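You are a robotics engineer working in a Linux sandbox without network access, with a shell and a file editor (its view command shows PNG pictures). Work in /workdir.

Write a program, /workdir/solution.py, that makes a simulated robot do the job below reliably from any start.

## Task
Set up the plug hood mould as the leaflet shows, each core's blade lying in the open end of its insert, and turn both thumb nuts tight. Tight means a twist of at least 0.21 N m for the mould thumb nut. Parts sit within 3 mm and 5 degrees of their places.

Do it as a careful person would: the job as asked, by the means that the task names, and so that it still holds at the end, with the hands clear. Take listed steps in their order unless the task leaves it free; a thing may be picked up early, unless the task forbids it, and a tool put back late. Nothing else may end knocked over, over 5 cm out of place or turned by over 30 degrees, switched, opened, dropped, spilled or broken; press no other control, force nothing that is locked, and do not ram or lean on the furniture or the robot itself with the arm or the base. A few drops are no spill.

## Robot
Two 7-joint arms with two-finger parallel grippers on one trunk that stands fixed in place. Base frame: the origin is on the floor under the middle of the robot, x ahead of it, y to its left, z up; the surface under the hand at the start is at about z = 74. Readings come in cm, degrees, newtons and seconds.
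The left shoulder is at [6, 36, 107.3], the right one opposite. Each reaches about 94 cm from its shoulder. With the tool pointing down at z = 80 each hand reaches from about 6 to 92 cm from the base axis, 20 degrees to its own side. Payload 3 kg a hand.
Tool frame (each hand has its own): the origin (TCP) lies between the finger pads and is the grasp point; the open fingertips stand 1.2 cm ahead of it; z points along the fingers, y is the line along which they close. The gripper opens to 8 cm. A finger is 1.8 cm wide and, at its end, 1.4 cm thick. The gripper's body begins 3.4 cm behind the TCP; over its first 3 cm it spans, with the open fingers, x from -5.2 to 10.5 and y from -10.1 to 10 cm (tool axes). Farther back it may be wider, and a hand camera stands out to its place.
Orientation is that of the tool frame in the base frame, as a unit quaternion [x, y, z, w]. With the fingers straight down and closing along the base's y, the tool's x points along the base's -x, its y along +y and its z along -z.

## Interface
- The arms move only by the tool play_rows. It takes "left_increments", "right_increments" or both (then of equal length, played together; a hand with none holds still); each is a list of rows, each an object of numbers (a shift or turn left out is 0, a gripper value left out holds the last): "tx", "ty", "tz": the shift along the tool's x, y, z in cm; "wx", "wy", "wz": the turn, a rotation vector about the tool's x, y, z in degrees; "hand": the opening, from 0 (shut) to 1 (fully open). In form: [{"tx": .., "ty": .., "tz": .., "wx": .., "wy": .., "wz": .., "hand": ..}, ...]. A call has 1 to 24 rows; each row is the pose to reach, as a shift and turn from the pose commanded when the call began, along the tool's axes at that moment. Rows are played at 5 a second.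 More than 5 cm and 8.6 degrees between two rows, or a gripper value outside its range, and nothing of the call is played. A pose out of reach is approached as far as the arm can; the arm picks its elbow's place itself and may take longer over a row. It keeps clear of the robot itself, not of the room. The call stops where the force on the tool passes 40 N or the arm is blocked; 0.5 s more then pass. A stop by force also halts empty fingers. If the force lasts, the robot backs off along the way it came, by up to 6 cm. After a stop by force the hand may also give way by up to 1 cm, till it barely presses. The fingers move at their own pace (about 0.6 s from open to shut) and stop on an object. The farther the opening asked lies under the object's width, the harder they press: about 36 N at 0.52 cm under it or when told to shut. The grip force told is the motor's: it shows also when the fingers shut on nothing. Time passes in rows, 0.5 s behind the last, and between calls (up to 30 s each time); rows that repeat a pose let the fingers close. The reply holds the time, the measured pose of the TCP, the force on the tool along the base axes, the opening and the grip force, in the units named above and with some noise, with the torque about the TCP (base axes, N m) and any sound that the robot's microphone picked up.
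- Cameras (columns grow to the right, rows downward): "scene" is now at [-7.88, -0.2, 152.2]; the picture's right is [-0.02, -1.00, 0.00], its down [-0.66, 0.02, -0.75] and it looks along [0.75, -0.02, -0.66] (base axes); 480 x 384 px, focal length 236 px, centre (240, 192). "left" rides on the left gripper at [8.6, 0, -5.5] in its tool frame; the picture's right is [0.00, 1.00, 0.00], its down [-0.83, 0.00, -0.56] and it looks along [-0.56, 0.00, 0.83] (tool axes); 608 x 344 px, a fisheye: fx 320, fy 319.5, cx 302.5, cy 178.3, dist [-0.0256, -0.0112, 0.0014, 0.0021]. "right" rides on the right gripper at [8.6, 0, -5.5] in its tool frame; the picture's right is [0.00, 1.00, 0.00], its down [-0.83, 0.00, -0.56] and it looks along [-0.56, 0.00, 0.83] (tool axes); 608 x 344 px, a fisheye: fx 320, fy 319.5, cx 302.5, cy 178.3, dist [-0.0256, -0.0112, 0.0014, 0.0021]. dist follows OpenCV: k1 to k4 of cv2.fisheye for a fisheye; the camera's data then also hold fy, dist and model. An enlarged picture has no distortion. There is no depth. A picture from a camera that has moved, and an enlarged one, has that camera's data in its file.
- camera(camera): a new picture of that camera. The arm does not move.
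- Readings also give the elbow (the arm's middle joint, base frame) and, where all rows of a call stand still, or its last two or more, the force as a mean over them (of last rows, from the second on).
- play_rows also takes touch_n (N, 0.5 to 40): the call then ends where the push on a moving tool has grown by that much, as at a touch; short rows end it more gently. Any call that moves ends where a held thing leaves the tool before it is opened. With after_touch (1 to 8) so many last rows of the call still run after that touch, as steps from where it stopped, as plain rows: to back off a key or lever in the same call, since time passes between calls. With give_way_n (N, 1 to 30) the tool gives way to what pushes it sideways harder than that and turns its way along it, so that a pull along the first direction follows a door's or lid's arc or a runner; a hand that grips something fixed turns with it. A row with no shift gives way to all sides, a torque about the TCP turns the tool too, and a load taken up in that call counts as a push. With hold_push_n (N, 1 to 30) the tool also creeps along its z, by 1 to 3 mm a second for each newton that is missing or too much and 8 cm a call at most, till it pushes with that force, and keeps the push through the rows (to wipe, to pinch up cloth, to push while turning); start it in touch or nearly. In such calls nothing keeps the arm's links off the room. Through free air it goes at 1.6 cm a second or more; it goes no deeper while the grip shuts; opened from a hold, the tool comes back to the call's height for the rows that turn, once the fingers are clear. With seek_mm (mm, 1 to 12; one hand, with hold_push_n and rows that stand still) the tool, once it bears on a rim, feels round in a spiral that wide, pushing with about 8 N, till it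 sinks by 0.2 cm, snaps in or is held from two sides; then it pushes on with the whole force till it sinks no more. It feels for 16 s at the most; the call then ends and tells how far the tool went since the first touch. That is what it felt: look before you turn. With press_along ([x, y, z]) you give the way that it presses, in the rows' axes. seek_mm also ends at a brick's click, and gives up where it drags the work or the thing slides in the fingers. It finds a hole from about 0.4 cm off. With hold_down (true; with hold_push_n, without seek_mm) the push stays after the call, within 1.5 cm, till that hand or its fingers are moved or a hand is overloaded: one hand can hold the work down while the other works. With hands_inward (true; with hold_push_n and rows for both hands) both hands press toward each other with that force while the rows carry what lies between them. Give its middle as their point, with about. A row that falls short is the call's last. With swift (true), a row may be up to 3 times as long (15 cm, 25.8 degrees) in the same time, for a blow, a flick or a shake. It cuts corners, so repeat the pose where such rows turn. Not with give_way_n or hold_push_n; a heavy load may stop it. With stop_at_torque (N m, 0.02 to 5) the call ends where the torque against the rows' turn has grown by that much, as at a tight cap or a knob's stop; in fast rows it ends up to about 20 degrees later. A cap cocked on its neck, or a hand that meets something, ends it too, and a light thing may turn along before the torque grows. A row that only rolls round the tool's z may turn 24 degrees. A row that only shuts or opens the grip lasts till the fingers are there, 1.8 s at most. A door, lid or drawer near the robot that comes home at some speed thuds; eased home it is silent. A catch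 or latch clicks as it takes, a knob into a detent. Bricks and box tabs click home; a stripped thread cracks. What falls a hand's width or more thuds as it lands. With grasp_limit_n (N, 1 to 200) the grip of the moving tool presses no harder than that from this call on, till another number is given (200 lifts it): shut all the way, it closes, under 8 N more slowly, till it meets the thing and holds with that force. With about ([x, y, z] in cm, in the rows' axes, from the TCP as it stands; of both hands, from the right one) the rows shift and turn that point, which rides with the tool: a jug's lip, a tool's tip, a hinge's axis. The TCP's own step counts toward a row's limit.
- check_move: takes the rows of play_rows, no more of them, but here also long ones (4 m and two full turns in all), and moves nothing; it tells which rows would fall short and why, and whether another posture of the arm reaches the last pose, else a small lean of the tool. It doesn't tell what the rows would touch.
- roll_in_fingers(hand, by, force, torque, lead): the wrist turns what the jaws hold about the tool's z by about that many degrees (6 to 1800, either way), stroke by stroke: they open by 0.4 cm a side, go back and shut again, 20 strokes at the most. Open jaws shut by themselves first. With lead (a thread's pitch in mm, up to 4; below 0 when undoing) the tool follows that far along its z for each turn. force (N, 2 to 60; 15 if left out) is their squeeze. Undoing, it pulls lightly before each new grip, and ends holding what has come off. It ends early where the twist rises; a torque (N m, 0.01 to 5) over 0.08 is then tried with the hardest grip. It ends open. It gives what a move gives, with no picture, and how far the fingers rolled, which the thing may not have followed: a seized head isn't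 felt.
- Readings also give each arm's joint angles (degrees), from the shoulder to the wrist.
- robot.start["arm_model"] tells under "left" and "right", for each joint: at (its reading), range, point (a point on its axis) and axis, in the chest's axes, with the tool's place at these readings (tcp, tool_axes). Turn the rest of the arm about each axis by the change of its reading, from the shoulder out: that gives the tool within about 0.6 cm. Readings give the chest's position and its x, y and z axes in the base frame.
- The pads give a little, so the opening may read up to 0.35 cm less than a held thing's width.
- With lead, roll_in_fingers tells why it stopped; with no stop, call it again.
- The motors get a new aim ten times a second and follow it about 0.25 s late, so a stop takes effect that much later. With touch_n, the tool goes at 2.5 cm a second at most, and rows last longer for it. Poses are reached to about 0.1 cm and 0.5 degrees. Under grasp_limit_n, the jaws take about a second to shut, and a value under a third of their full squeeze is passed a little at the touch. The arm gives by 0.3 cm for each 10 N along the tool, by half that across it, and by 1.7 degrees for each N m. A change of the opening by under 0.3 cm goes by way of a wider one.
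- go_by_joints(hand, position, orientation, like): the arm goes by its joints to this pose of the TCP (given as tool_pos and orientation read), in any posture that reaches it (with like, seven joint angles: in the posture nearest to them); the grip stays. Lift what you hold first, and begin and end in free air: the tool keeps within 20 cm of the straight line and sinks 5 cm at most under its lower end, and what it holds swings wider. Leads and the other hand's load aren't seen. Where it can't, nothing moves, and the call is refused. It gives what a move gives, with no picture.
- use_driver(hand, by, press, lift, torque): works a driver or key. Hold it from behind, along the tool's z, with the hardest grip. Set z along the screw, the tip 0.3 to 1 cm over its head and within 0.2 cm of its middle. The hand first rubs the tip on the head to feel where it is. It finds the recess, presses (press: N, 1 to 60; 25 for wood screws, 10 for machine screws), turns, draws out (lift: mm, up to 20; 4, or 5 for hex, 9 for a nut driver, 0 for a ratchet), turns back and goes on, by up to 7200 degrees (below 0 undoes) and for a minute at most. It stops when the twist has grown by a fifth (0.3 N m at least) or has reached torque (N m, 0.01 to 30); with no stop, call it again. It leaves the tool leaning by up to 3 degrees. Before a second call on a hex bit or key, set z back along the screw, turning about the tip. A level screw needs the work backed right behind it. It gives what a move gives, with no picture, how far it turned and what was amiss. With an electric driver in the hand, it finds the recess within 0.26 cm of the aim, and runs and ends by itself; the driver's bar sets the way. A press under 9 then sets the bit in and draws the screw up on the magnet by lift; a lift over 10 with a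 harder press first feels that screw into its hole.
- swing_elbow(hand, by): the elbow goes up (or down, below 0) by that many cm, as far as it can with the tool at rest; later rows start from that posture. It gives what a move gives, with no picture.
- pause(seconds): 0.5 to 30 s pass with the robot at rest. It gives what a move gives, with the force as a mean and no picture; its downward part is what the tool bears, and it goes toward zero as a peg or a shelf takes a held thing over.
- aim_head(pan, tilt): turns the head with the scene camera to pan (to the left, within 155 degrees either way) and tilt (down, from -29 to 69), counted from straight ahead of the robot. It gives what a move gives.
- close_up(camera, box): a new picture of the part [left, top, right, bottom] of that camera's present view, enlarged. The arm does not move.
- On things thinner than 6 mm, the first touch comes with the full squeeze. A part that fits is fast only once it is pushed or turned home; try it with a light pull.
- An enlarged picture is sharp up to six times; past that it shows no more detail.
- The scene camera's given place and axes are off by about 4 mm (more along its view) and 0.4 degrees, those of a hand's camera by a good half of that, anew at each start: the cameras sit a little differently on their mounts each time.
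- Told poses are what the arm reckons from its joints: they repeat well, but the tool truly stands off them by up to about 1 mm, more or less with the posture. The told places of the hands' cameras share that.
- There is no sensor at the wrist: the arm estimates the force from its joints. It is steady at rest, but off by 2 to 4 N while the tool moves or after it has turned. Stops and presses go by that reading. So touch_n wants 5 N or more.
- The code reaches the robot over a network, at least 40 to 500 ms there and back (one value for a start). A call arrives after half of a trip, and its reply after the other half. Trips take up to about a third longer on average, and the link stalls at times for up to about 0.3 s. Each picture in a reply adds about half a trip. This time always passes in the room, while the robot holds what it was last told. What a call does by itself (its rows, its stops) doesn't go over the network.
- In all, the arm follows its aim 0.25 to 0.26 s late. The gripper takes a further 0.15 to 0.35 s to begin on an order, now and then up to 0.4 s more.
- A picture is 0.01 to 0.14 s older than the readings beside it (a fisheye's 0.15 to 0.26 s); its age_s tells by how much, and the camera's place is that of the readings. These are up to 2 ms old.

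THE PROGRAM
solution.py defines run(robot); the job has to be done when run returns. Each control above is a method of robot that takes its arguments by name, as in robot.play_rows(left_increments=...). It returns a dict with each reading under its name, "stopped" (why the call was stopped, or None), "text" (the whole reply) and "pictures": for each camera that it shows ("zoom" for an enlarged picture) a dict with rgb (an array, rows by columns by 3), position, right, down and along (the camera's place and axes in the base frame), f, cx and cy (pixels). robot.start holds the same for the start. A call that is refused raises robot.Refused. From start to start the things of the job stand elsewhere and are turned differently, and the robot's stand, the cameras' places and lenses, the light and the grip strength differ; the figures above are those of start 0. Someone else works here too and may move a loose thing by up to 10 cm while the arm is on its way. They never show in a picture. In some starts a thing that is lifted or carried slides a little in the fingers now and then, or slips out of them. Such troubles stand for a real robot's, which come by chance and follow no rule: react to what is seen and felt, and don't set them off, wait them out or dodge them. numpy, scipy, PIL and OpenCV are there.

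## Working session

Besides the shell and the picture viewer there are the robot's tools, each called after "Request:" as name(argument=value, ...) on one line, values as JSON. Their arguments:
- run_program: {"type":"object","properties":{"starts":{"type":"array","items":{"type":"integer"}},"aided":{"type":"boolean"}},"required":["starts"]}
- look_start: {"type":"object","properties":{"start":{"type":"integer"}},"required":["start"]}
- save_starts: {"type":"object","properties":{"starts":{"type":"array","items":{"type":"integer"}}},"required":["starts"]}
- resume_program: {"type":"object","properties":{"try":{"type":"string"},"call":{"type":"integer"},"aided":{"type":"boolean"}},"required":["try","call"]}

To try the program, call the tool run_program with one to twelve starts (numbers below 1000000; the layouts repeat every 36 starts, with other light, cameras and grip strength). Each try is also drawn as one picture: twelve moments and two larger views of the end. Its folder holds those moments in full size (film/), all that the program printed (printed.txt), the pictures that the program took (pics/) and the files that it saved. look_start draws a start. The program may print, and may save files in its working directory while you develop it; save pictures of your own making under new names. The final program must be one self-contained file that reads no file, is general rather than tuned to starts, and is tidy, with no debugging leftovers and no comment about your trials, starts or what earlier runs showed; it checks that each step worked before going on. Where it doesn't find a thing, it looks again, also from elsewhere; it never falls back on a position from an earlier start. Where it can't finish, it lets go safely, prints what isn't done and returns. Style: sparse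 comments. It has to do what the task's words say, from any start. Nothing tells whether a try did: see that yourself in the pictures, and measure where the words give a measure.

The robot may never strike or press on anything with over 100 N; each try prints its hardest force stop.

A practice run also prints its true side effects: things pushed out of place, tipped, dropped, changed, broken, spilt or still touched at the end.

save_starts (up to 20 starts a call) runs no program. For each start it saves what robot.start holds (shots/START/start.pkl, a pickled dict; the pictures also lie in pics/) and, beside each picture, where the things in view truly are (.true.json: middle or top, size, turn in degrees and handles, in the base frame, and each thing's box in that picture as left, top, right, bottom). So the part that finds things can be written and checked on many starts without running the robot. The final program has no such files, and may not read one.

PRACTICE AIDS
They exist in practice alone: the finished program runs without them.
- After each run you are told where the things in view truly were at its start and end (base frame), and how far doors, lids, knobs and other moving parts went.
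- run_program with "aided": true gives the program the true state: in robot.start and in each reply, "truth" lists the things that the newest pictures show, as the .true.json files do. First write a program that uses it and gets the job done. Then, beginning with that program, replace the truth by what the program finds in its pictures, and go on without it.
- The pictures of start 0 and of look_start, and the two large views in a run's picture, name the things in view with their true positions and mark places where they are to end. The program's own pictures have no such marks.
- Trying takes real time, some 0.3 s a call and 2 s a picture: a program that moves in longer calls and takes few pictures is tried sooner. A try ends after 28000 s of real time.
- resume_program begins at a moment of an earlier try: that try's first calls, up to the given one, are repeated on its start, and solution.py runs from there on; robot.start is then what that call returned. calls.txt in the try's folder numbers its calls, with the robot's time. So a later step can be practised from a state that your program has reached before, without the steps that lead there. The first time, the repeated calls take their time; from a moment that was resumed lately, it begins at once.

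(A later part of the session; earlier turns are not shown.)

Request:
run_program(starts=[200,201,202,203,204,205,206,207,208,209,210,211], aided=true)

```text
start 200: the program ran to its end; ended at 764 s after 362 calls; force stops 0; side effects: none; picture: runs/025_start200/film.png
truly, at the start (base frame, cm): brass cavity insert middle [56.0, 17.4, 75.0], turned -84.0 degrees; wide core pin middle [68.3, -25.9, 75.6], turned -114.0 degrees; copper cavity insert middle [67.7, 19.6, 75.0], turned -95.0 degrees; slim core pin middle [52.7, -17.1, 75.6], turned 12.0 degrees; copper cavity insert middle [61.5, 11.1, 75.0], turned -47.0 degrees; slim core pin middle [54.1, 2.0, 75.6], turned 141.0 degrees; brass cavity insert middle [67.5, 13.2, 75.0], turned 71.0 degrees; wide core pin middle [61.9, -30.5, 75.6], turned -103.0 degrees; guide pin middle [55.6, -3.3, 76.1], turned -15.0 degrees; guide pin middle [42.9, 3.6, 76.1], turned -56.0 degrees; mould top plate middle [74.9, -3.5, 74.8], turned -93.0 degrees; sprue bush middle [47.7, -26.5, 75.2], turned 112.0 degrees; mould thumb nut middle [82.0, 3.7, 74.8], turned 64.0 degrees; mould thumb nut middle [81.6, -7.9, 74.8], turned 123.0 degrees; guide rod middle [72.5, -38.9, 84.2], turned -90.0 degrees; press iron middle [80.0, -41.7, 87.8], turned -90.0 degrees
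truly, at the end (base frame, cm): brass cavity insert middle [64.3, -11.3, 76.4], turned -90.0 degrees; wide core pin middle [62.2, -11.3, 77.0], turned -89.0 degrees; copper cavity insert middle [64.2, -7.7, 76.4], turned -90.0 degrees; slim core pin middle [62.1, -4.2, 77.0], turned -90.0 degrees; copper cavity insert middle [64.3, -4.2, 76.4], turned -90.0 degrees; slim core pin middle [62.2, -7.8, 77.0], turned -90.0 degrees; brass cavity insert middle [64.3, -0.6, 76.4], turned -90.0 degrees; wide core pin middle [62.1, -0.6, 77.0], turned -90.0 degrees; guide pin middle [64.2, 2.2, 77.5], turned 76.0 degrees; guide pin middle [64.3, -14.1, 77.5], turned -131.0 degrees; mould top plate middle [64.2, -6.0, 78.2], turned -90.0 degrees; sprue bush middle [64.2, -6.0, 79.2], turned 112.0 degrees; mould thumb nut middle [64.2, 4.8, 79.8], turned 81.0 degrees; mould thumb nut middle [64.3, -16.8, 79.8], turned 63.0 degrees; nylon spacer middle [60.0, -44.5, 78.3], turned -90.0 degrees; nylon spacer middle [60.0, -38.9, 78.3], turned -90.0 degrees
#362 The mould is set up and both thumb nuts are tight.
#362 END calls 362 cpu 53 real 1210

start 201: the program ran to its end; ended at 813 s after 350 calls; force stops 0; side effects: none; picture: runs/025_start201/film.png
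truly, at the start (base frame, cm): brass cavity insert middle [50.7, 14.6, 75.0], turned -89.0 degrees; wide core pin middle [52.6, 6.5, 75.6], turned -83.0 degrees; copper cavity insert middle [59.6, 15.8, 75.0], turned -89.0 degrees; slim core pin middle [44.4, -28.0, 75.6], turned 140.0 degrees; copper cavity insert middle [44.4, 11.8, 75.0], turned -93.0 degrees; slim core pin middle [45.5, -4.9, 75.6], turned 82.0 degrees; brass cavity insert middle [67.5, 22.1, 75.0], turned 18.0 degrees; wide core pin middle [61.1, -24.6, 75.6], turned -177.0 degrees; guide pin middle [81.6, 25.3, 76.1], turned -136.0 degrees; guide pin middle [70.2, -2.0, 76.1], turned 79.0 degrees; mould top plate middle [75.0, -1.0, 74.8], turned -90.0 degrees; sprue bush middle [82.6, -13.2, 75.2], turned 144.0 degrees; mould thumb nut middle [82.9, -6.2, 74.8], turned 10.0 degrees; mould thumb nut middle [67.9, -19.1, 74.8], turned 111.0 degrees; nylon spacer middle [60.0, -33.9, 78.3], turned -90.0 degrees; return spring middle [66.0, -33.9, 79.0], turned -90.0 degrees
truly, at the end (base frame, cm): brass cavity insert middle [64.3, -6.4, 76.4], turned -90.0 degrees; wide core pin middle [62.2, -6.4, 77.0], turned -90.0 degrees; copper cavity insert middle [64.2, -2.8, 76.4], turned -90.0 degrees; slim core pin middle [62.2, 0.8, 77.0], turned -90.0 degrees; copper cavity insert middle [64.3, 0.8, 76.4], turned -90.0 degrees; slim core pin middle [62.2, -2.8, 77.0], turned -90.0 degrees; brass cavity insert middle [64.3, 4.4, 76.4], turned -90.0 degrees; wide core pin middle [62.2, 4.4, 77.0], turned -90.0 degrees; guide pin middle [64.3, -9.2, 77.5], turned 134.0 degrees; guide pin middle [64.3, 7.2, 77.5], turned 169.0 degrees; mould top plate middle [64.3, -1.1, 78.2], turned -90.0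 degrees; sprue bush middle [64.3, -1.1, 79.2], turned 144.0 degrees; mould thumb nut middle [64.3, 9.8, 79.8], turned 3.0 degrees; mould thumb nut middle [64.3, -11.8, 79.8], turned 117.0 degrees; nylon spacer middle [60.0, -39.5, 78.3], turned -90.0 degrees; nylon spacer middle [60.0, -33.9, 78.3], turned -90.0 degrees
#350 The mould is set up and both thumb nuts are tight.
#350 END calls 350 cpu 45 real 1251

start 202: the program ran to its end; ended at 977 s after 393 calls; force stops 0; side effects: none; picture: runs/025_start202/film.png
truly, at the start (base frame, cm): brass cavity insert middle [55.4, 16.3, 75.0], turned -113.0 degrees; wide core pin middle [57.0, -36.0, 75.6], turned 164.0 degrees; copper cavity insert middle [66.9, 13.1, 75.0], turned -94.0 degrees; slim core pin middle [38.3, -20.7, 75.6], turned -158.0 degrees; copper cavity insert middle [54.6, 3.8, 75.0], turned -129.0 degrees; slim core pin middle [83.7, -36.2, 75.6], turned -37.0 degrees; brass cavity insert middle [65.6, 8.4, 75.0], turned -86.0 degrees; wide core pin middle [71.4, -28.5, 75.6], turned -14.0 degrees; guide pin middle [51.5, -5.4, 76.1], turned -80.0 degrees; guide pin middle [54.8, -12.4, 76.1], turned -11.0 degrees; mould top plate middle [72.6, -9.8, 74.8], turned -94.0 degrees; sprue bush middle [51.4, -17.4, 75.2], turned 137.0 degrees; mould thumb nut middle [86.3, 21.0, 74.8], turned 48.0 degrees; mould thumb nut middle [80.7, -17.2, 74.8], turned 103.0 degrees; mould bolster middle [63.0, -11.0, 77.6], turned -90.0 degrees; nylon spacer middle [60.0, -43.9, 78.3], turned -90.0 degrees
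truly, at the end (base frame, cm): brass cavity insert middle [64.3, -16.4, 76.4], turned -90.0 degrees; wide core pin middle [62.2, -5.6, 77.0], turned -90.0 degrees; copper cavity insert middle [64.3, -12.7, 76.4], turned -90.0 degrees; slim core pin middle [62.2, -12.8, 77.0], turned -90.0 degrees; copper cavity insert middle [64.3, -9.2, 76.4], turned -90.0 degrees; slim core pin middle [62.1, -9.2, 77.0], turned -89.0 degrees; brass cavity insert middle [64.3, -5.6, 76.4], turned -90.0 degrees; wide core pin middle [62.2, -16.4, 77.0], turned -90.0 degrees; guide pin middle [64.3, -19.2, 77.5], turned -156.0 degrees; guide pin middle [64.3, -2.8, 77.5], turned 79.0 degrees; mould top plate middle [64.3, -10.9, 78.2], turned -90.0 degrees; sprue bush middle [64.3, -10.9, 79.2], turned 137.0 degrees; mould thumb nut middle [64.3, -0.2, 79.8], turned -21.0 degrees; mould thumb nut middle [64.3, -21.8, 79.8], turned 105.0 degrees; nylon spacer middle [60.0, -49.5, 78.3], turned -90.0 degrees; nylon spacer middle [60.0, -43.9, 78.3], turned -90.0 degrees
#41 brass insert: stopped in row 4 (right hand): the held thing left the tool; the commanded p
#114 copper insert: the copper insert is not in the fingers
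#393 The mould is set up and both thumb nuts are tight.
#393 END calls 393 cpu 85 real 1563

start 203: the program ran to its end; ended at 828 s after 397 calls; force stops 0; side effects: none; picture: runs/025_start203/film.png
truly, at the start (base frame, cm): brass cavity insert middle [50.8, 24.0, 75.0], turned -22.0 degrees; wide core pin middle [43.7, -12.4, 75.6], turned -86.0 degrees; copper cavity insert middle [71.3, 26.1, 75.0], turned 51.0 degrees; slim core pin middle [86.7, -26.5, 75.6], turned 137.0 degrees; copper cavity insert middle [43.4, 4.3, 75.0], turned -9.0 degrees; slim core pin middle [54.0, -14.3, 75.6], turned -136.0 degrees; brass cavity insert middle [62.5, 19.8, 75.0], turned -91.0 degrees; wide core pin middle [68.7, -28.8, 75.6], turned 83.0 degrees; guide pin middle [70.3, -10.9, 76.1], turned -159.0 degrees; guide pin middle [61.8, 15.2, 76.1], turned 100.0 degrees; mould top plate middle [75.3, -0.9, 74.8], turned -91.0 degrees; sprue bush middle [48.5, 6.8, 75.2], turned -94.0 degrees; mould thumb nut middle [81.2, 0.0, 74.8], turned 3.0 degrees; mould thumb nut middle [66.7, -17.3, 74.8], turned -30.0 degrees; press iron middle [80.0, -36.7, 87.8], turned -90.0 degrees; guide rod middle [72.5, -33.9, 84.2], turned -90.0 degrees
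truly, at the end (base frame, cm): brass cavity insert middle [64.3, 4.5, 76.4], turned -90.0 degrees; wide core pin middle [62.1, -6.4, 77.0], turned -90.0 degrees; copper cavity insert middle [64.2, 0.8, 76.4], turned -90.0 degrees; slim core pin middle [62.2, 0.8, 77.0], turned -90.0 degrees; copper cavity insert middle [64.3, -2.7, 76.4], turned -90.0 degrees; slim core pin middle [62.2, -2.8, 77.0], turned -90.0 degrees; brass cavity insert middle [64.3, -6.3, 76.4], turned -90.0 degrees; wide core pin middle [62.1, 4.4, 77.0], turned -90.0 degrees; guide pin middle [64.3, 7.3, 77.5], turned 141.0 degrees; guide pin middle [64.3, -9.1, 77.5], turned 101.0 degrees; mould top plate middle [64.3, -1.0, 78.2], turned -90.0 degrees; sprue bush middle [64.3, -1.0, 79.2], turned -94.0 degrees; mould thumb nut middle [64.3, 9.8, 79.8], turned -3.0 degrees; mould thumb nut middle [64.3, -11.8, 79.8], turned -61.0 degrees; nylon spacer middle [60.0, -39.5, 78.3], turned -90.0 degrees; nylon spacer middle [60.0, -33.9, 78.3], turned -90.0 degrees
#397 The mould is set up and both thumb nuts are tight.
#397 END calls 397 cpu 68 real 1352

start 204: the program ran to its end; ended at 860 s after 372 calls; force stops 0; side effects: none; picture: runs/025_start204/film.png
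truly, at the start (base frame, cm): brass cavity insert middle [50.3, 12.6, 75.0], turned -77.0 degrees; wide core pin middle [50.1, 7.0, 75.6], turned -135.0 degrees; copper cavity insert middle [71.3, 25.2, 75.0], turned -97.0 degrees; slim core pin middle [49.1, -19.2, 75.6], turned 9.0 degrees; copper cavity insert middle [56.4, 14.6, 75.0], turned -86.0 degrees; slim core pin middle [42.8, -6.4, 75.6], turned -160.0 degrees; brass cavity insert middle [66.9, 19.6, 75.0], turned -86.0 degrees; wide core pin middle [63.1, -21.9, 75.6], turned -14.0 degrees; guide pin middle [83.4, 28.1, 76.1], turned -155.0 degrees; guide pin middle [83.9, -2.9, 76.1], turned 31.0 degrees; mould top plate middle [73.8, -0.7, 74.8], turned -95.0 degrees; sprue bush middle [51.7, -1.3, 75.2], turned -41.0 degrees; mould thumb nut middle [81.2, 7.6, 74.8], turned -144.0 degrees; mould thumb nut middle [82.5, -8.1, 74.8], turned 7.0 degrees; nylon spacer middle [60.0, -33.9, 78.3], turned -90.0 degrees; return spring middle [66.0, -33.9, 79.0], turned -90.0 degrees
truly, at the end (base frame, cm): brass cavity insert middle [64.3, 4.4, 76.4], turned -90.0 degrees; wide core pin middle [62.1, -6.4, 77.0], turned -90.0 degrees; copper cavity insert middle [64.3, 0.9, 76.4], turned -90.0 degrees; slim core pin middle [62.2, 0.8, 77.0], turned -90.0 degrees; copper cavity insert middle [64.3, -2.7, 76.4], turned -90.0 degrees; slim core pin middle [62.2, -2.7, 77.0], turned -90.0 degrees; brass cavity insert middle [64.3, -6.3, 76.4], turned -90.0 degrees; wide core pin middle [62.1, 4.4, 77.0], turned -90.0 degrees; guide pin middle [64.2, -9.2, 77.5], turned 123.0 degrees; guide pin middle [64.2, 7.2, 77.5], turned 106.0 degrees; mould top plate middle [64.2, -1.0, 78.2], turned -90.0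 degrees; sprue bush middle [64.1, -1.0, 79.2], turned -42.0 degrees; mould thumb nut middle [64.2, 9.8, 79.8], turned 161.0 degrees; mould thumb nut middle [64.3, -11.8, 79.8], turned -48.0 degrees; nylon spacer middle [60.0, -39.5, 78.3], turned -90.0 degrees; nylon spacer middle [60.0, -33.9, 78.3], turned -90.0 degrees
#372 The mould is set up and both thumb nuts are tight.
#372 END calls 372 cpu 43 real 1276

start 205: the program ran to its end; ended at 1054 s after 520 calls; force stops 0; side effects: none; picture: runs/025_start205/film.png
truly, at the start (base frame, cm): brass cavity insert middle [54.2, 10.5, 75.0], turned -165.0 degrees; wide core pin middle [59.7, -21.2, 75.6], turned -9.0 degrees; copper cavity insert middle [62.5, 26.3, 75.0], turned -98.0 degrees; slim core pin middle [50.4, -13.2, 75.6], turned 98.0 degrees; copper cavity insert middle [47.9, 3.8, 75.0], turned -105.0 degrees; slim core pin middle [49.2, -32.0, 75.6], turned -146.0 degrees; brass cavity insert middle [63.5, 17.9, 75.0], turned 39.0 degrees; wide core pin middle [43.0, -16.6, 75.6], turned -18.0 degrees; guide pin middle [72.6, 17.3, 76.1], turned -179.0 degrees; guide pin middle [66.8, 19.5, 74.6], turned 112.0 degrees; mould top plate middle [74.5, -2.5, 74.8], turned -96.0 degrees; sprue bush middle [69.1, -20.9, 75.2], turned -79.0 degrees; mould thumb nut middle [83.1, 5.2, 74.8], turned -176.0 degrees; mould thumb nut middle [86.7, -27.1, 74.8], turned 32.0 degrees; press iron middle [80.0, -36.7, 87.8], turned -90.0 degrees; guide rod middle [72.5, -33.9, 84.2], turned -90.0 degrees
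truly, at the end (base frame, cm): brass cavity insert middle [64.3, -6.4, 76.4], turned -90.0 degrees; wide core pin middle [62.1, 4.4, 77.0], turned -90.0 degrees; copper cavity insert middle [64.3, -2.8, 76.4], turned -90.0 degrees; slim core pin middle [62.2, -2.8, 77.0], turned -90.0 degrees; copper cavity insert middle [64.3, 0.8, 76.4], turned -90.0 degrees; slim core pin middle [62.2, 0.8, 77.0], turned -90.0 degrees; brass cavity insert middle [64.3, 4.4, 76.4], turned -90.0 degrees; wide core pin middle [62.1, -6.4, 77.0], turned -90.0 degrees; guide pin middle [64.3, -9.2, 77.5], turned 91.0 degrees; guide pin middle [64.3, 7.2, 77.5], turned 102.0 degrees; mould top plate middle [64.3, -1.0, 78.2], turned -90.0 degrees; sprue bush middle [64.3, -1.0, 79.2], turned -78.0 degrees; mould thumb nut middle [64.3, -11.8, 79.8], turned 126.0 degrees; mould thumb nut middle [64.3, 9.8, 79.8], turned 33.0 degrees; nylon spacer middle [60.0, -39.5, 78.3], turned -90.0 degrees; nylon spacer middle [60.0, -33.9, 78.3], turned -90.0 degrees
#248 guide pin: the guide pin is not where it was seen
#451 thumb nut: the thumb nut is not in the fingers
#520 The mould is set up and both thumb nuts are tight.
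#520 END calls 520 cpu 88 real 1521

start 206: the program ran to its end; ended at 799 s after 372 calls; force stops 0; side effects: none; picture: runs/025_start206/film.png
truly, at the start (base frame, cm): brass cavity insert middle [45.9, 17.2, 75.0], turned -75.0 degrees; wide core pin middle [83.0, -6.7, 75.6], turned 5.0 degrees; copper cavity insert middle [67.5, 24.9, 75.0], turned -132.0 degrees; slim core pin middle [48.7, 0.1, 75.6], turned -121.0 degrees; copper cavity insert middle [59.0, 17.5, 75.0], turned 146.0 degrees; slim core pin middle [44.0, -17.2, 75.6], turned 50.0 degrees; brass cavity insert middle [64.5, 16.5, 75.0], turned -171.0 degrees; wide core pin middle [66.2, -23.1, 75.6], turned -113.0 degrees; guide pin middle [53.3, 14.6, 76.1], turned -18.0 degrees; guide pin middle [84.7, 3.6, 76.1], turned 10.0 degrees; mould top plate middle [75.1, -1.2, 74.8], turned -93.0 degrees; sprue bush middle [53.8, -19.3, 75.2], turned 95.0 degrees; mould thumb nut middle [74.9, 31.3, 74.8], turned 132.0 degrees; mould thumb nut middle [82.1, 8.3, 74.8], turned -2.0 degrees; nylon spacer middle [60.0, -33.9, 78.3], turned -90.0 degrees; return spring middle [66.0, -33.9, 79.0], turned -90.0 degrees
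truly, at the end (base frame, cm): brass cavity insert middle [64.3, -6.4, 76.4], turned -90.0 degrees; wide core pin middle [62.1, 4.4, 77.0], turned -90.0 degrees; copper cavity insert middle [64.3, -2.8, 76.4], turned -90.0 degrees; slim core pin middle [62.2, -2.8, 77.0], turned -89.0 degrees; copper cavity insert middle [64.3, 0.8, 76.4], turned -90.0 degrees; slim core pin middle [62.2, 0.8, 77.0], turned -90.0 degrees; brass cavity insert middle [64.3, 4.4, 76.4], turned -90.0 degrees; wide core pin middle [62.2, -6.4, 77.0], turned -90.0 degrees; guide pin middle [64.3, -9.2, 77.5], turned -93.0 degrees; guide pin middle [64.3, 7.2, 77.5], turned 115.0 degrees; mould top plate middle [64.3, -1.0, 78.2], turned -90.0 degrees; sprue bush middle [64.3, -0.9, 79.2], turned 94.0 degrees; mould thumb nut middle [64.3, -11.8, 79.8], turned 107.0 degrees; mould thumb nut middle [64.3, 9.8, 79.8], turned -11.0 degrees; nylon spacer middle [60.0, -39.5, 78.3], turned -90.0 degrees; nylon spacer middle [60.0, -33.9, 78.3], turned -90.0 degrees
#372 The mould is set up and both thumb nuts are tight.
#372 END calls 372 cpu 48 real 1297

start 207: the program ran to its end; ended at 730 s after 333 calls; force stops 0; side effects: none; picture: runs/025_start207/film.png
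truly, at the start (base frame, cm): brass cavity insert middle [62.3, 36.8, 75.0], turned -54.0 degrees; wide core pin middle [72.4, -0.7, 75.6], turned -72.0 degrees; copper cavity insert middle [69.4, 35.6, 75.0], turned -74.0 degrees; slim core pin middle [62.5, -10.8, 75.6], turned -60.0 degrees; copper cavity insert middle [59.0, 26.1, 75.0], turned -62.0 degrees; slim core pin middle [44.0, -4.7, 75.6], turned -167.0 degrees; brass cavity insert middle [69.0, 28.2, 75.0], turned -97.0 degrees; wide core pin middle [74.8, 5.9, 75.6], turned 58.0 degrees; guide pin middle [63.8, 24.1, 76.1], turned -73.0 degrees; guide pin middle [74.9, 36.1, 76.1], turned -109.0 degrees; mould top plate middle [51.0, 17.6, 74.8], turned 92.0 degrees; sprue bush middle [80.8, -0.2, 75.2], turned 115.0 degrees; mould thumb nut middle [80.5, 11.4, 74.8], turned -113.0 degrees; mould thumb nut middle [75.0, 21.6, 74.8], turned 2.0 degrees; nylon spacer middle [60.0, -23.9, 78.3], turned -90.0 degrees; guide rod middle [72.5, -23.9, 84.2], turned -90.0 degrees
truly, at the end (base frame, cm): brass cavity insert middle [64.3, 3.7, 76.4], turned -90.0 degrees; wide core pin middle [62.2, 3.6, 77.0], turned -90.0 degrees; copper cavity insert middle [64.3, 7.3, 76.4], turned -90.0 degrees; slim core pin middle [62.2, 7.2, 77.0], turned -90.0 degrees; copper cavity insert middle [64.3, 10.8, 76.4], turned -90.0 degrees; slim core pin middle [62.2, 10.8, 77.0], turned -90.0 degrees; brass cavity insert middle [64.3, 14.4, 76.4], turned -90.0 degrees; wide core pin middle [62.2, 14.4, 77.0], turned -90.0 degrees; guide pin middle [64.3, 17.2, 77.5], turned -88.0 degrees; guide pin middle [64.3, 0.8, 77.5], turned 161.0 degrees; mould top plate middle [64.4, 9.0, 78.2], turned 90.0 degrees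; sprue bush middle [64.4, 9.0, 79.2], turned 116.0 degrees; mould thumb nut middle [64.3, 19.8, 79.8], turned -156.0 degrees; mould thumb nut middle [64.3, -1.8, 79.8], turned -28.0 degrees; new press base middle [62.0, -49.5, 85.5], turned -90.0 degrees; pegged anvil middle [56.0, -66.7, 75.9], turned -86.0 degrees
#62 copper insert: the copper insert is not where it was seen
#333 The mould is set up and both thumb nuts are tight.
#333 END calls 333 cpu 63 real 1183

start 208: the program ran to its end; ended at 1034 s after 520 calls; force stops 0; side effects: none; picture: runs/025_start208/film.png
truly, at the start (base frame, cm): brass cavity insert middle [62.2, 35.7, 75.0], turned -60.0 degrees; wide core pin middle [51.4, 1.8, 75.6], turned 5.0 degrees; copper cavity insert middle [68.8, 36.1, 75.0], turned -82.0 degrees; slim core pin middle [74.7, -11.9, 75.6], turned -132.0 degrees; copper cavity insert middle [58.2, 26.5, 75.0], turned -97.0 degrees; slim core pin middle [57.0, -10.9, 75.6], turned 18.0 degrees; brass cavity insert middle [73.0, 29.9, 75.0], turned -115.0 degrees; wide core pin middle [60.8, 10.1, 75.6], turned -4.0 degrees; guide pin middle [45.7, 32.3, 76.1], turned 18.0 degrees; guide pin middle [80.0, 37.4, 76.1], turned 159.0 degrees; mould top plate middle [77.9, 10.7, 74.8], turned -89.0 degrees; sprue bush middle [86.5, -1.9, 75.2], turned -167.0 degrees; mould thumb nut middle [85.0, 12.5, 74.8], turned 164.0 degrees; mould thumb nut middle [88.0, 3.9, 74.8], turned -79.0 degrees; nylon spacer middle [65.0, -23.9, 78.3], turned -90.0 degrees; mould bolster middle [68.0, 9.0, 77.6], turned -90.0 degrees
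truly, at the end (base frame, cm): brass cavity insert middle [69.2, 14.5, 76.4], turned -90.0 degrees; wide core pin middle [67.1, 3.6, 77.0], turned -90.0 degrees; copper cavity insert middle [69.3, 10.9, 76.4], turned -90.0 degrees; slim core pin middle [67.1, 10.8, 77.0], turned -90.0 degrees; copper cavity insert middle [69.2, 7.2, 76.4], turned -90.0 degrees; slim core pin middle [67.1, 7.2, 77.0], turned -90.0 degrees; brass cavity insert middle [69.2, 3.7, 76.4], turned -90.0 degrees; wide core pin middle [67.1, 14.4, 77.0], turned -90.0 degrees; guide pin middle [69.3, 17.2, 77.5], turned 93.0 degrees; guide pin middle [69.2, 0.8, 77.5], turned 69.0 degrees; mould top plate middle [69.2, 8.9, 78.2], turned -90.0 degrees; sprue bush middle [69.2, 9.0, 79.2], turned -76.0 degrees; mould thumb nut middle [69.2, -1.8, 79.8], turned -176.0 degrees; mould thumb nut middle [69.2, 19.8, 79.8], turned 5.0 degrees; new press base middle [67.0, -49.5, 85.5], turned -90.0 degrees; pegged anvil middle [61.0, -66.7, 75.9], turned -86.0 degrees
#351 sprue bush: the sprue bush does not go in
#520 The mould is set up and both thumb nuts are tight.
#520 END calls 520 cpu 52 real 1601

start 209: the program ran to its end; ended at 998 s after 406 calls; force stops 0; side effects: none; picture: runs/025_start209/film.png
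truly, at the start (base frame, cm): brass cavity insert middle [63.3, 23.8, 75.0], turned -85.0 degrees; wide core pin middle [52.6, -14.8, 75.6], turned -144.0 degrees; copper cavity insert middle [70.1, 26.4, 75.0], turned -110.0 degrees; slim core pin middle [70.8, -22.2, 75.6], turned -145.0 degrees; copper cavity insert middle [55.4, 10.3, 75.0], turned -57.0 degrees; slim core pin middle [45.8, -15.1, 75.6], turned 25.0 degrees; brass cavity insert middle [69.2, 17.4, 75.0], turned -73.0 degrees; wide core pin middle [61.5, -23.4, 75.6], turned 7.0 degrees; guide pin middle [77.9, 23.3, 74.6], turned -163.0 degrees; guide pin middle [58.3, 25.5, 76.1], turned -116.0 degrees; mould top plate middle [79.5, -1.8, 74.8], turned -90.0 degrees; sprue bush middle [86.3, 3.8, 75.2], turned -43.0 degrees; mould thumb nut middle [90.3, 25.9, 74.8], turned 146.0 degrees; mould thumb nut middle [59.4, -5.4, 74.8], turned 22.0 degrees; mould bolster middle [68.0, -1.0, 77.6], turned -90.0 degrees; nylon spacer middle [65.0, -33.9, 78.3], turned -90.0 degrees
truly, at the end (base frame, cm): brass cavity insert middle [69.3, -6.3, 76.4], turned -90.0 degrees; wide core pin middle [67.1, -6.4, 77.0], turned -90.0 degrees; copper cavity insert middle [69.3, -2.8, 76.4], turned -90.0 degrees; slim core pin middle [67.1, -2.8, 77.0], turned -90.0 degrees; copper cavity insert middle [69.2, 0.8, 76.4], turned -90.0 degrees; slim core pin middle [67.2, 0.9, 77.0], turned -90.0 degrees; brass cavity insert middle [69.3, 4.4, 76.4], turned -90.0 degrees; wide core pin middle [67.2, 4.5, 77.0], turned -90.0 degrees; guide pin middle [69.2, 7.2, 77.5], turned -169.0 degrees; guide pin middle [69.3, -9.2, 77.5], turned 149.0 degrees; mould top plate middle [69.3, -1.0, 78.2], turned -90.0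 degrees; sprue bush middle [69.2, -1.1, 79.2], turned -43.0 degrees; mould thumb nut middle [69.3, 9.8, 79.8], turned -178.0 degrees; mould thumb nut middle [69.3, -11.8, 79.8], turned 41.0 degrees; nylon spacer middle [65.0, -39.5, 78.3], turned -90.0 degrees; nylon spacer middle [65.0, -33.9, 78.3], turned -90.0 degrees
#220 top plate: stopped in row 5 (right hand): the held thing left the tool; the commanded pose
#406 The mould is set up and both thumb nuts are tight.
#406 END calls 406 cpu 78 real 1453

start 210: the program ran to its end; ended at 1056 s after 461 calls; force stops 1, the hardest at 40 N; side effects: none; picture: runs/025_start210/film.png
truly, at the start (base frame, cm): brass cavity insert middle [58.2, 16.9, 75.0], turned -90.0 degrees; wide core pin middle [67.8, -21.5, 75.6], turned 53.0 degrees; copper cavity insert middle [65.5, 25.2, 75.0], turned -77.0 degrees; slim core pin middle [52.4, 1.7, 75.6], turned -70.0 degrees; copper cavity insert middle [53.3, 10.0, 75.0], turned -87.0 degrees; slim core pin middle [52.0, -6.7, 75.6], turned -65.0 degrees; brass cavity insert middle [67.4, 14.8, 75.0], turned -84.0 degrees; wide core pin middle [54.0, -12.9, 75.6], turned -92.0 degrees; guide pin middle [79.4, 26.0, 76.1], turned 15.0 degrees; guide pin middle [79.2, -10.5, 76.1], turned 99.0 degrees; mould top plate middle [71.7, -1.8, 74.8], turned -91.0 degrees; sprue bush middle [80.9, 2.6, 75.2], turned 0.0 degrees; mould thumb nut middle [80.7, 12.4, 74.8], turned -77.0 degrees; mould thumb nut middle [53.5, -26.9, 74.8], turned 91.0 degrees; nylon spacer middle [60.0, -33.9, 78.3], turned -90.0 degrees; mould bolster middle [63.0, -1.0, 77.6], turned -90.0 degrees
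truly, at the end (base frame, cm): brass cavity insert middle [64.3, -6.3, 76.4], turned -90.0 degrees; wide core pin middle [62.2, 4.5, 77.0], turned -90.0 degrees; copper cavity insert middle [64.3, -2.7, 76.4], turned -90.0 degrees; slim core pin middle [62.1, -2.8, 77.0], turned -90.0 degrees; copper cavity insert middle [64.3, 0.9, 76.4], turned -90.0 degrees; slim core pin middle [62.2, 0.9, 77.0], turned -90.0 degrees; brass cavity insert middle [64.2, 4.5, 76.4], turned -90.0 degrees; wide core pin middle [62.1, -6.4, 77.0], turned -90.0 degrees; guide pin middle [64.3, -9.2, 77.5], turned -77.0 degrees; guide pin middle [64.3, 7.3, 77.5], turned -170.0 degrees; mould top plate middle [64.2, -0.9, 78.2], turned -90.0 degrees; sprue bush middle [64.2, -0.9, 79.2], turned -9.0 degrees; mould thumb nut middle [64.3, 9.8, 79.8], turned -89.0 degrees; mould thumb nut middle [64.2, -11.8, 79.8], turned 19.0 degrees; nylon spacer middle [60.0, -39.5, 78.3], turned -90.0 degrees; nylon spacer middle [60.0, -33.9, 78.3], turned -90.0 degrees
#84 copper insert: the copper insert is not in the fingers
#253 sprue bush: the sprue bush is not in the fingers
#340 thumb nut: the fingers met something on the way to the thumb nut
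#357 thumb nut: the fingers met something on the way to the thumb nut
#374 thumb nut: the fingers met something on the way to the thumb nut
#429 thumb nut: stopped in row 13 (left hand): the force on the tool passed its limit at 40 N (
#461 The mould is set up and both thumb nuts are tight.
#461 END calls 461 cpu 90 real 1549

start 211: the program ran to its end; ended at 910 s after 349 calls; force stops 0; side effects: none; picture: runs/025_start211/film.png
truly, at the start (base frame, cm): brass cavity insert middle [53.8, 20.6, 75.0], turned -116.0 degrees; wide core pin middle [53.9, -7.7, 75.6], turned 113.0 degrees; copper cavity insert middle [68.3, 22.9, 75.0], turned -123.0 degrees; slim core pin middle [54.4, -16.8, 75.6], turned -94.0 degrees; copper cavity insert middle [48.7, 5.6, 75.0], turned -70.0 degrees; slim core pin middle [82.0, -12.2, 75.6], turned -25.0 degrees; brass cavity insert middle [60.0, 18.3, 75.0], turned -93.0 degrees; wide core pin middle [63.6, -21.8, 75.6], turned -66.0 degrees; guide pin middle [78.8, 28.3, 76.1], turned 38.0 degrees; guide pin middle [42.6, 8.0, 76.1], turned 67.0 degrees; mould top plate middle [75.3, -1.0, 74.8], turned -88.0 degrees; sprue bush middle [41.2, -8.9, 75.2], turned -17.0 degrees; mould thumb nut middle [81.7, 5.7, 74.8], turned -92.0 degrees; mould thumb nut middle [71.7, -26.7, 74.8], turned -89.0 degrees; guide rod middle [72.5, -33.9, 84.2], turned -90.0 degrees; press iron middle [80.0, -36.7, 87.8], turned -90.0 degrees
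truly, at the end (base frame, cm): brass cavity insert middle [64.3, 4.4, 76.4], turned -90.0 degrees; wide core pin middle [62.1, -6.4, 77.0], turned -90.0 degrees; copper cavity insert middle [64.3, 0.8, 76.4], turned -90.0 degrees; slim core pin middle [62.2, -2.8, 77.0], turned -90.0 degrees; copper cavity insert middle [64.2, -2.8, 76.4], turned -90.0 degrees; slim core pin middle [62.2, 0.8, 77.0], turned -90.0 degrees; brass cavity insert middle [64.3, -6.4, 76.4], turned -90.0 degrees; wide core pin middle [62.2, 4.4, 77.0], turned -90.0 degrees; guide pin middle [64.3, 7.2, 77.5], turned 10.0 degrees; guide pin middle [64.3, -9.2, 77.5], turned -24.0 degrees; mould top plate middle [64.3, -0.9, 78.2], turned -90.0 degrees; sprue bush middle [64.3, -0.9, 79.2], turned -17.0 degrees; mould thumb nut middle [64.3, 9.8, 79.8], turned -144.0 degrees; mould thumb nut middle [64.3, -11.8, 79.8], turned -100.0 degrees; nylon spacer middle [60.0, -39.5, 78.3], turned -90.0 degrees; nylon spacer middle [60.0, -33.9, 78.3], turned -90.0 degrees
#349 The mould is set up and both thumb nuts are tight.
#349 END calls 349 cpu 45 real 1425
```

```bash
cd /workdir; awk '/^#33[0-9] /,/^#44[0-9] /' runs/025_start210/trace.txt | grep -E "^#[0-9]+ (inspect|plan|short|seat)|Setback|stopped" | cut -c1-235 | head -32
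```

```text
#331 seat thumb nut[ 64.3  -11.71  79.77] h1 t0 s0.63 e6.6 {0.10 0.09 -0.03 h0 T0} [-0.01 -0.02  0.  ] [thumb nut[ 64.32 -11.7   80.77] h1 t1 s0.31 e1.6 {WRONG 0.12 0.10 0.97 h0 T0}] v331_072_seat.jpg
#331 plan thumb nut[80.54 12.65 74.8 ] h0 t0 s0.70 e7.9 {-0.16 0.25 -0.00 h0 T0} thumb nut@10.8 -> Move(left c4.60 w3.0 hc1.5 open3.8/4.2 pick y45 l0 end y45 l0 SEAT sl0 at[0. 0. 2.]) (1.3s) 
#336 inspect left thumb nut[80.54 12.65 74.8 ] h0 t0 s0.70 e7.9 {-0.16 0.25 -0.00 h0 T0} -> thumb nut[80.67 12.53 74.8 ] h-0 t0 s0.62 e6.7 {-0.03 0.13 -0.00 h0 T0} (0.3s) 
#336 plan thumb nut[80.67 12.53 74.8 ] h-0 t0 s0.62 e6.7 {-0.03 0.13 -0.00 h0 T0} thumb nut@10.8 -> Move(left c1.85 w3.0 hc0.0 open3.8/4.2 pick y30 l0 end y45 l0 SEAT sl0 at[0.  0.  1.4]) (0.2s) 
   .339 play l n6 {'touch_n': 8} t781 [80.68, 12.47, 77.02] F [-0.6, 0.0, 0.2] w 3.81 0.0 q [22, 70, -9, 52, 10, 59, 44] stopped in row 6 (left hand): the force on the tool changed by as much as was asked; the commanded pose now lies o
   .340 play l n7 {'touch_n': 8} t782 [80.71, 12.49, 77.01] F [-0.6, 0.4, 0.9] w 3.82 0.3 q [22, 70, -9, 52, 10, 59, 44] stopped in row 4 (left hand): the force on the tool changed by as much as was asked; the commanded pose now lies o
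Setback with the thumb nut: the fingers met something on the way to the thumb nut
#350 plan thumb nut[80.67 12.53 74.8 ] h-0 t0 s0.62 e6.7 {-0.03 0.13 -0.00 h0 T0} thumb nut@10.8 -> Move(left c2.11 w3.0 hc0.0 open3.8/4.2 pick y-0 l0 end y-45 l0 SEAT sl0 at[0.  0.  1.4]) (0.2s) 
#353 inspect left thumb nut[80.67 12.53 74.8 ] h-0 t0 s0.62 e6.7 {-0.03 0.13 -0.00 h0 T0} -> thumb nut[80.67 12.52 74.81] h-0 t0 s0.67 e7.6 {-0.03 0.12 0.01 h0 T0} (0.2s) 
#353 plan thumb nut[80.67 12.52 74.81] h-0 t0 s0.67 e7.6 {-0.03 0.12 0.01 h0 T0} thumb nut@10.8 -> Move(left c1.78 w3.0 hc0.0 open3.8/4.2 pick y0 l0 end y-45 l0 SEAT sl0 at[0.  0.  1.4]) (0.2s) 
   .356 play l n6 {'touch_n': 8} t812 [80.66, 12.49, 77.02] F [-0.6, 0.1, 0.4] w 3.82 0.0 q [22, 69, -8, 52, 9, 59, 14] stopped in row 5 (left hand): the force on the tool changed by as much as was asked; the commanded pose now lies on
   .357 play l n7 {'touch_n': 8} t814 [80.68, 12.47, 77.01] F [-1.3, -0.1, 0.0] w 3.81 0.0 q [22, 70, -8, 52, 9, 59, 14] stopped in row 4 (left hand): the force on the tool changed by as much as was asked; the commanded pose now lies o
Setback with the thumb nut: the fingers met something on the way to the thumb nut
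#367 plan thumb nut[80.67 12.52 74.81] h-0 t0 s0.67 e7.6 {-0.03 0.12 0.01 h0 T0} thumb nut@10.8 -> Move(left c2.04 w3.0 hc0.0 open3.8/4.2 pick y0 l0 end y-45 l0 SEAT sl0 at[0.  0.  1.4]) (0.2s) 
#370 inspect left thumb nut[80.67 12.52 74.81] h-0 t0 s0.67 e7.6 {-0.03 0.12 0.01 h0 T0} -> thumb nut[80.66 12.52 74.8 ] h-0 t0 s0.65 e7.4 {-0.04 0.12 0.00 h0 T0} (0.2s) 
#370 plan thumb nut[80.66 12.52 74.8 ] h-0 t0 s0.65 e7.4 {-0.04 0.12 0.00 h0 T0} thumb nut@10.8 -> Move(left c1.76 w3.0 hc0.0 open3.8/4.2 pick y0 l0 end y-45 l0 SEAT sl0 at[0.  0.  1.4]) (0.2s) 
   .373 play l n7 {'touch_n': 8} t844 [80.67, 12.51, 77.02] F [-1.1, 1.3, 0.9] w 3.81 0.0 q [22, 70, -8, 52, 9, 59, 14] stopped in row 6 (left hand): the force on the tool changed by as much as was asked; the commanded pose now lies on
   .374 play l n7 {'touch_n': 8} t846 [80.69, 12.49, 77.0] F [0.9, -0.8, -0.3] w 3.81 0.0 q [22, 70, -8, 52, 9, 59, 15] stopped in row 4 (left hand): the force on the tool changed by as much as was asked; the commanded pose now lies on
Setback with the thumb nut: the fingers met something on the way to the thumb nut
#384 plan thumb nut[80.66 12.52 74.8 ] h-0 t0 s0.65 e7.4 {-0.04 0.12 0.00 h0 T0} thumb nut@10.8 -> Move(left c2.15 w3.0 hc0.0 open3.8/4.2 pick y30 l0 end y45 l0 SEAT sl0 at[0.  0.  1.4]) (0.2s) 
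#387 inspect left thumb nut[80.66 12.52 74.8 ] h-0 t0 s0.65 e7.4 {-0.04 0.12 0.00 h0 T0} -> thumb nut[80.67 12.5  74.81] h-0 t0 s0.64 e7.1 {-0.03 0.10 0.01 h0 T0} (0.3s) 
#387 plan thumb nut[80.67 12.5  74.81] h-0 t0 s0.64 e7.1 {-0.03 0.10 0.01 h0 T0} thumb nut@10.8 -> Move(left c1.72 w3.0 hc0.0 open3.8/4.2 pick y30 l0 end y45 l0 SEAT sl0 at[0.  0.  1.4]) (0.2s) 
   .397 play l n20 {'touch_n': 7} t889 [64.3, 9.84, 81.44] F [-1.2, 1.3, 0.5] w 2.86 29.3 q [35, 37, -11, 106, 12, 38, 62] stopped in row 17 (left hand): the force on the tool changed by as much as was asked; the commanded pose now lie
#397 short [-0.04 -0.01  0.8 ] [0. 0.] 
   .429 play l n16  t972 [64.26, 9.79, 80.93] F [-0.6, -0.1, -0.5] w 2.93 29.6 q [-2, 41, 28, 105, -28, 41, -110] stopped in row 13 (left hand): the force on the tool passed its limit at 40 N (the readings are from after the stop); the
#429 !! tighten thumb nut@10.8 SETBACK: stopped in row 13 (left hand): the force on the tool passed its limit at 40 N (the readings are from after the stop); the commanded pose is now the measured one 
Setback with the thumb nut: stopped in row 13 (left hand): the force on the tool passed its limit at 40 N (the readings are from after the stop); the commanded pose is now the measured one
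```

```bash
cd /workdir && grep -E "^#(2[0-9][0-9]|3[5-9][0-9]) (inspect|plan|load|aim|seat)" runs/025_start208/trace.txt | grep -E "bush|aim|seat top" | cut -c1-235 | head -24;  grep -E "^#(2[0-9][0-9]|3[0-9][0-9]) short" runs/025_start208/trace.txt | awk '{printf "%s;", $0}' | sed 's/ short//g; s/  */ /g' | cut -c1-1500
```

```text
#201 aim [-0.03  0.    0.   -0.01  0.   -0.22] [0.82 1.  ] v201_054_aim.jpg
#208 aim [-0.02  0.    0.   -0.01  0.   -0.25] [0.81 1.  ] v208_056_aim.jpg
#215 aim [-0.01  0.    0.   -0.01  0.   -0.22] [0.81 1.  ] v215_058_aim.jpg
#221 aim [ 0.    0.07  0.06  0.03 -0.05 -0.01] [0.83 1.  ] v221_059_aim.jpg
#221 seat top plate[69.27  9.1  78.27] h-0 t0 s0.84 e30.7 {-0.03 0.20 0.07 h-0 T0} [ 0.01 -0.12  0.02] [top plate[69.33  9.07 78.72] h0 t2 s0.48 e14.6 {0.03 0.17 0.52 h0 T0}] v221_060_seat.jpg
#221 plan sprue bush[86.38 -1.7  75.22] h0 t0 s0.69 e9.6 {-0.12 0.20 0.02 h0 T0} sprue bush@0.0 -> Move(right c4.89 w2.8 hc0.5 open5.0/4.0 pick y30 l30 end y30 l30 SEAT sl0 at[0.  0.  2.5]) (0.6s) 
#228 inspect right sprue bush[86.38 -1.7  75.22] h0 t0 s0.69 e9.6 {-0.12 0.20 0.02 h0 T0} -> sprue bush[86.57 -1.81 75.24] h-0 t0 s0.77 e10.7 {0.07 0.09 0.04 h0 T0} (0.3s) 
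#228 plan sprue bush[86.57 -1.81 75.24] h-0 t0 s0.77 e10.7 {0.07 0.09 0.04 h0 T0} sprue bush@0.0 -> Move(right c4.56 w2.8 hc0.5 open5.0/4.0 pick y30 l30 end y30 l30 SEAT sl0 at[0.  0.  2.5]) (0.5s) 
#236 load [-0.06  0.    0.02  0.04  0.51 -0.02] 0.533 slid! [-0.49 -0.01  0.38  0.03  3.95 -0.01] 0.739 sprue bush[69.67  9.37 81.14] h30 t4 s0.74 e0.0 {0.47 0.27 -0.16 h0 T0} v236_062_load.jpg
#236 aim [ 0.02 -0.18  0.09 -0.04 -0.24 -0.2 ] [0.86 1.  ] v236_063_aim.jpg
#238 load [ 0.03  0.02  0.01 -0.02 -0.04  0.01] 0.739 slid [ 0.09  0.02 -0.05 -0.03  0.16  0.01] 0.748 sprue bush[69.21  9.01 81.11] h30 t0 s0.74 e0.0 {WRONG 0.51 0.31 -0.09 h0 T4} v238_064_load.jpg
#238 aim [ 0.   -0.2   0.08 -0.04 -0.29 -0.14] [0.86 1.  ] v238_065_aim.jpg
#244 load [ 0.03  0.    0.01  0.02  0.02 -0.01] 0.738 slid [ 0.52  0.01 -0.44 -0.02 -3.69  0.02] 0.743 sprue bush[69.18  8.95 81.21] h30 t0 s0.74 e0.0 {WRONG 0.48 0.35 -0.09 h0 T4} v244_066_load.jpg
#244 aim [-0.02 -0.19  0.11  0.01 -0.28 -0.11] [0.85 1.  ] v244_067_aim.jpg
#274 load [-0.03 -0.02 -0.03  0.02 -0.05 -0.  ] 0.729 slid [ 0.47 -0.01 -0.49  0.01 -3.76 -0.01] 0.789 sprue bush[69.27  8.99 81.27] h30 t0 s0.73 e0.0 {0.47 0.29 -0.13 h0 T4} v274_068_load.jpg
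#274 aim [ 0.01 -0.18  0.1  -0.02 -0.28 -0.2 ] [0.84 1.  ] v274_069_aim.jpg
#357 load [ 0.17 -0.02  0.07  0.07  0.02 -0.04] 0.581 slid! [ 0.47 -0.02 -0.13  0.12 -0.31 -0.09] 0.722 sprue bush[50.16  8.68 76.68] h120 t0 s0.72 e0.0 {-0.04 0.08 -0.02 h0 T1} v357_070_load.jpg
#369 plan sprue bush[49.95  9.1  75.22] h120 t0 s0.00 e0.0 {-0.05 0.10 0.02 h0 T0} sprue bush@0.0 -> Move(left c0.54 w2.8 hc0.1 open5.0/4.0 pick y-0 l0 end y0 l0 SEAT sl0 at[0.  0.  2.4]) (0.9s) 
#372 inspect left sprue bush[49.95  9.1  75.22] h120 t0 s0.00 e0.0 {-0.05 0.10 0.02 h0 T0} -> sprue bush[49.99  9.09 75.22] h0 t0 s0.79 e10.9 {-0.01 0.09 0.02 h0 T0} (0.2s) 
#372 plan sprue bush[49.99  9.09 75.22] h0 t0 s0.79 e10.9 {-0.01 0.09 0.02 h0 T0} sprue bush@0.0 -> Move(left c0.32 w2.8 hc0.1 open5.0/4.0 pick y30 l0 end y30 l0 SEAT sl0 at[0.  0.  2.4]) (0.4s) 
#374 inspect left sprue bush[49.99  9.09 75.22] h0 t0 s0.79 e10.9 {-0.01 0.09 0.02 h0 T0} -> sprue bush[49.97  9.13 75.22] h-0 t0 s0.76 e10.4 {-0.03 0.13 0.02 h0 T0} (0.2s) 
#374 plan sprue bush[49.97  9.13 75.22] h-0 t0 s0.76 e10.4 {-0.03 0.13 0.02 h0 T0} sprue bush@0.0 -> Move(left c0.30 w2.8 hc0.1 open5.0/4.0 pick y30 l0 end y30 l0 SEAT sl0 at[0.  0.  2.4]) (0.4s) 
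#382 load [-0.04  0.04 -0.    0.   -0.07 -0.  ] 0.727 slid [-0.08  0.04  0.02  0.03 -0.29  0.  ] 0.730 sprue bush[69.25  9.26 81.32] h30 t0 s0.73 e0.0 {-0.05 0.06 -0.08 h0 T0} v382_074_load.jpg
#382 aim [-0.03 -0.14  0.05 -0.05 -0.06 -0.37] [0.84 1.  ] v382_075_aim.jpg
#205 [ 0.02 -0.02 0.75] [0. 0.] ;#212 [ 0. -0.01 0.66] [0. 0.] ;#218 [ 0.01 -0.01 -0.01] [0. 0.] ;#241 [-0.01 -0.03 1.01] [0. 0.] ;#247 [-0.06 0. 0.95] [0. 0.] ;#251 [ 0.08 -0.01 0.96] [0.13 0. ] ;#255 [0.04 0.04 0.95] [0.07 0.11] ;#259 [-0.1 0.08 0.95] [-0.06 0.11] ;#263 [-0.16 -0.04 0.97] [-0.13 0. ] ;#267 [-0.09 -0.08 0.95] [-0.07 -0.11] ;#271 [ 0.03 -0.12 0.95] [ 0.07 -0.11] ;#277 [ 0.01 -0.03 1.01] [0. 0.] ;#281 [0.11 0.02 1.02] [0.13 0. ] ;#285 [0.08 0.08 1.01] [0.07 0.11] ;#289 [-0.06 0.13 1.01] [-0.06 0.11] ;#293 [-0.14 -0.01 1.01] [-0.13 0. ] ;#297 [-0.14 -0.15 1.01] [-0.07 -0.11] ;#301 [ 0.04 -0.14 1.03] [ 0.07 -0.11] ;#305 [ 0.23 -0.03 1.01] [0.25 0. ] ;#309 [0.19 0.08 1.01] [0.22 0.12] ;#313 [0.13 0.25 1.03] [0.13 0.22] ;#317 [-0.01 0.24 1. ] [0. 0.25] ;#321 [-0.17 0.23 1. ] [-0.12 0.22] ;#325 [-0.27 0.12 1.02] [-0.22 0.12] ;#329 [-0.28 -0.05 0.99] [-0.25 0. ] ;#333 [-0.16 -0.08 1.2 ] [-0.22 -0.13] ;#337 [-0.11 -0.2 1.19] [-0.13 -0.22] ;#341 [ 0.03 -0.24 1.17] [-0. -0.25] ;#345 [ 0.16 -0.19 1.17] [ 0.13 -0.22] ;#349 [ 0.22 -0.09 1.18] [ 0.22 -0.13] ;#384 [ 0. 0.07 -0.06] [0. 0.] ;
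```

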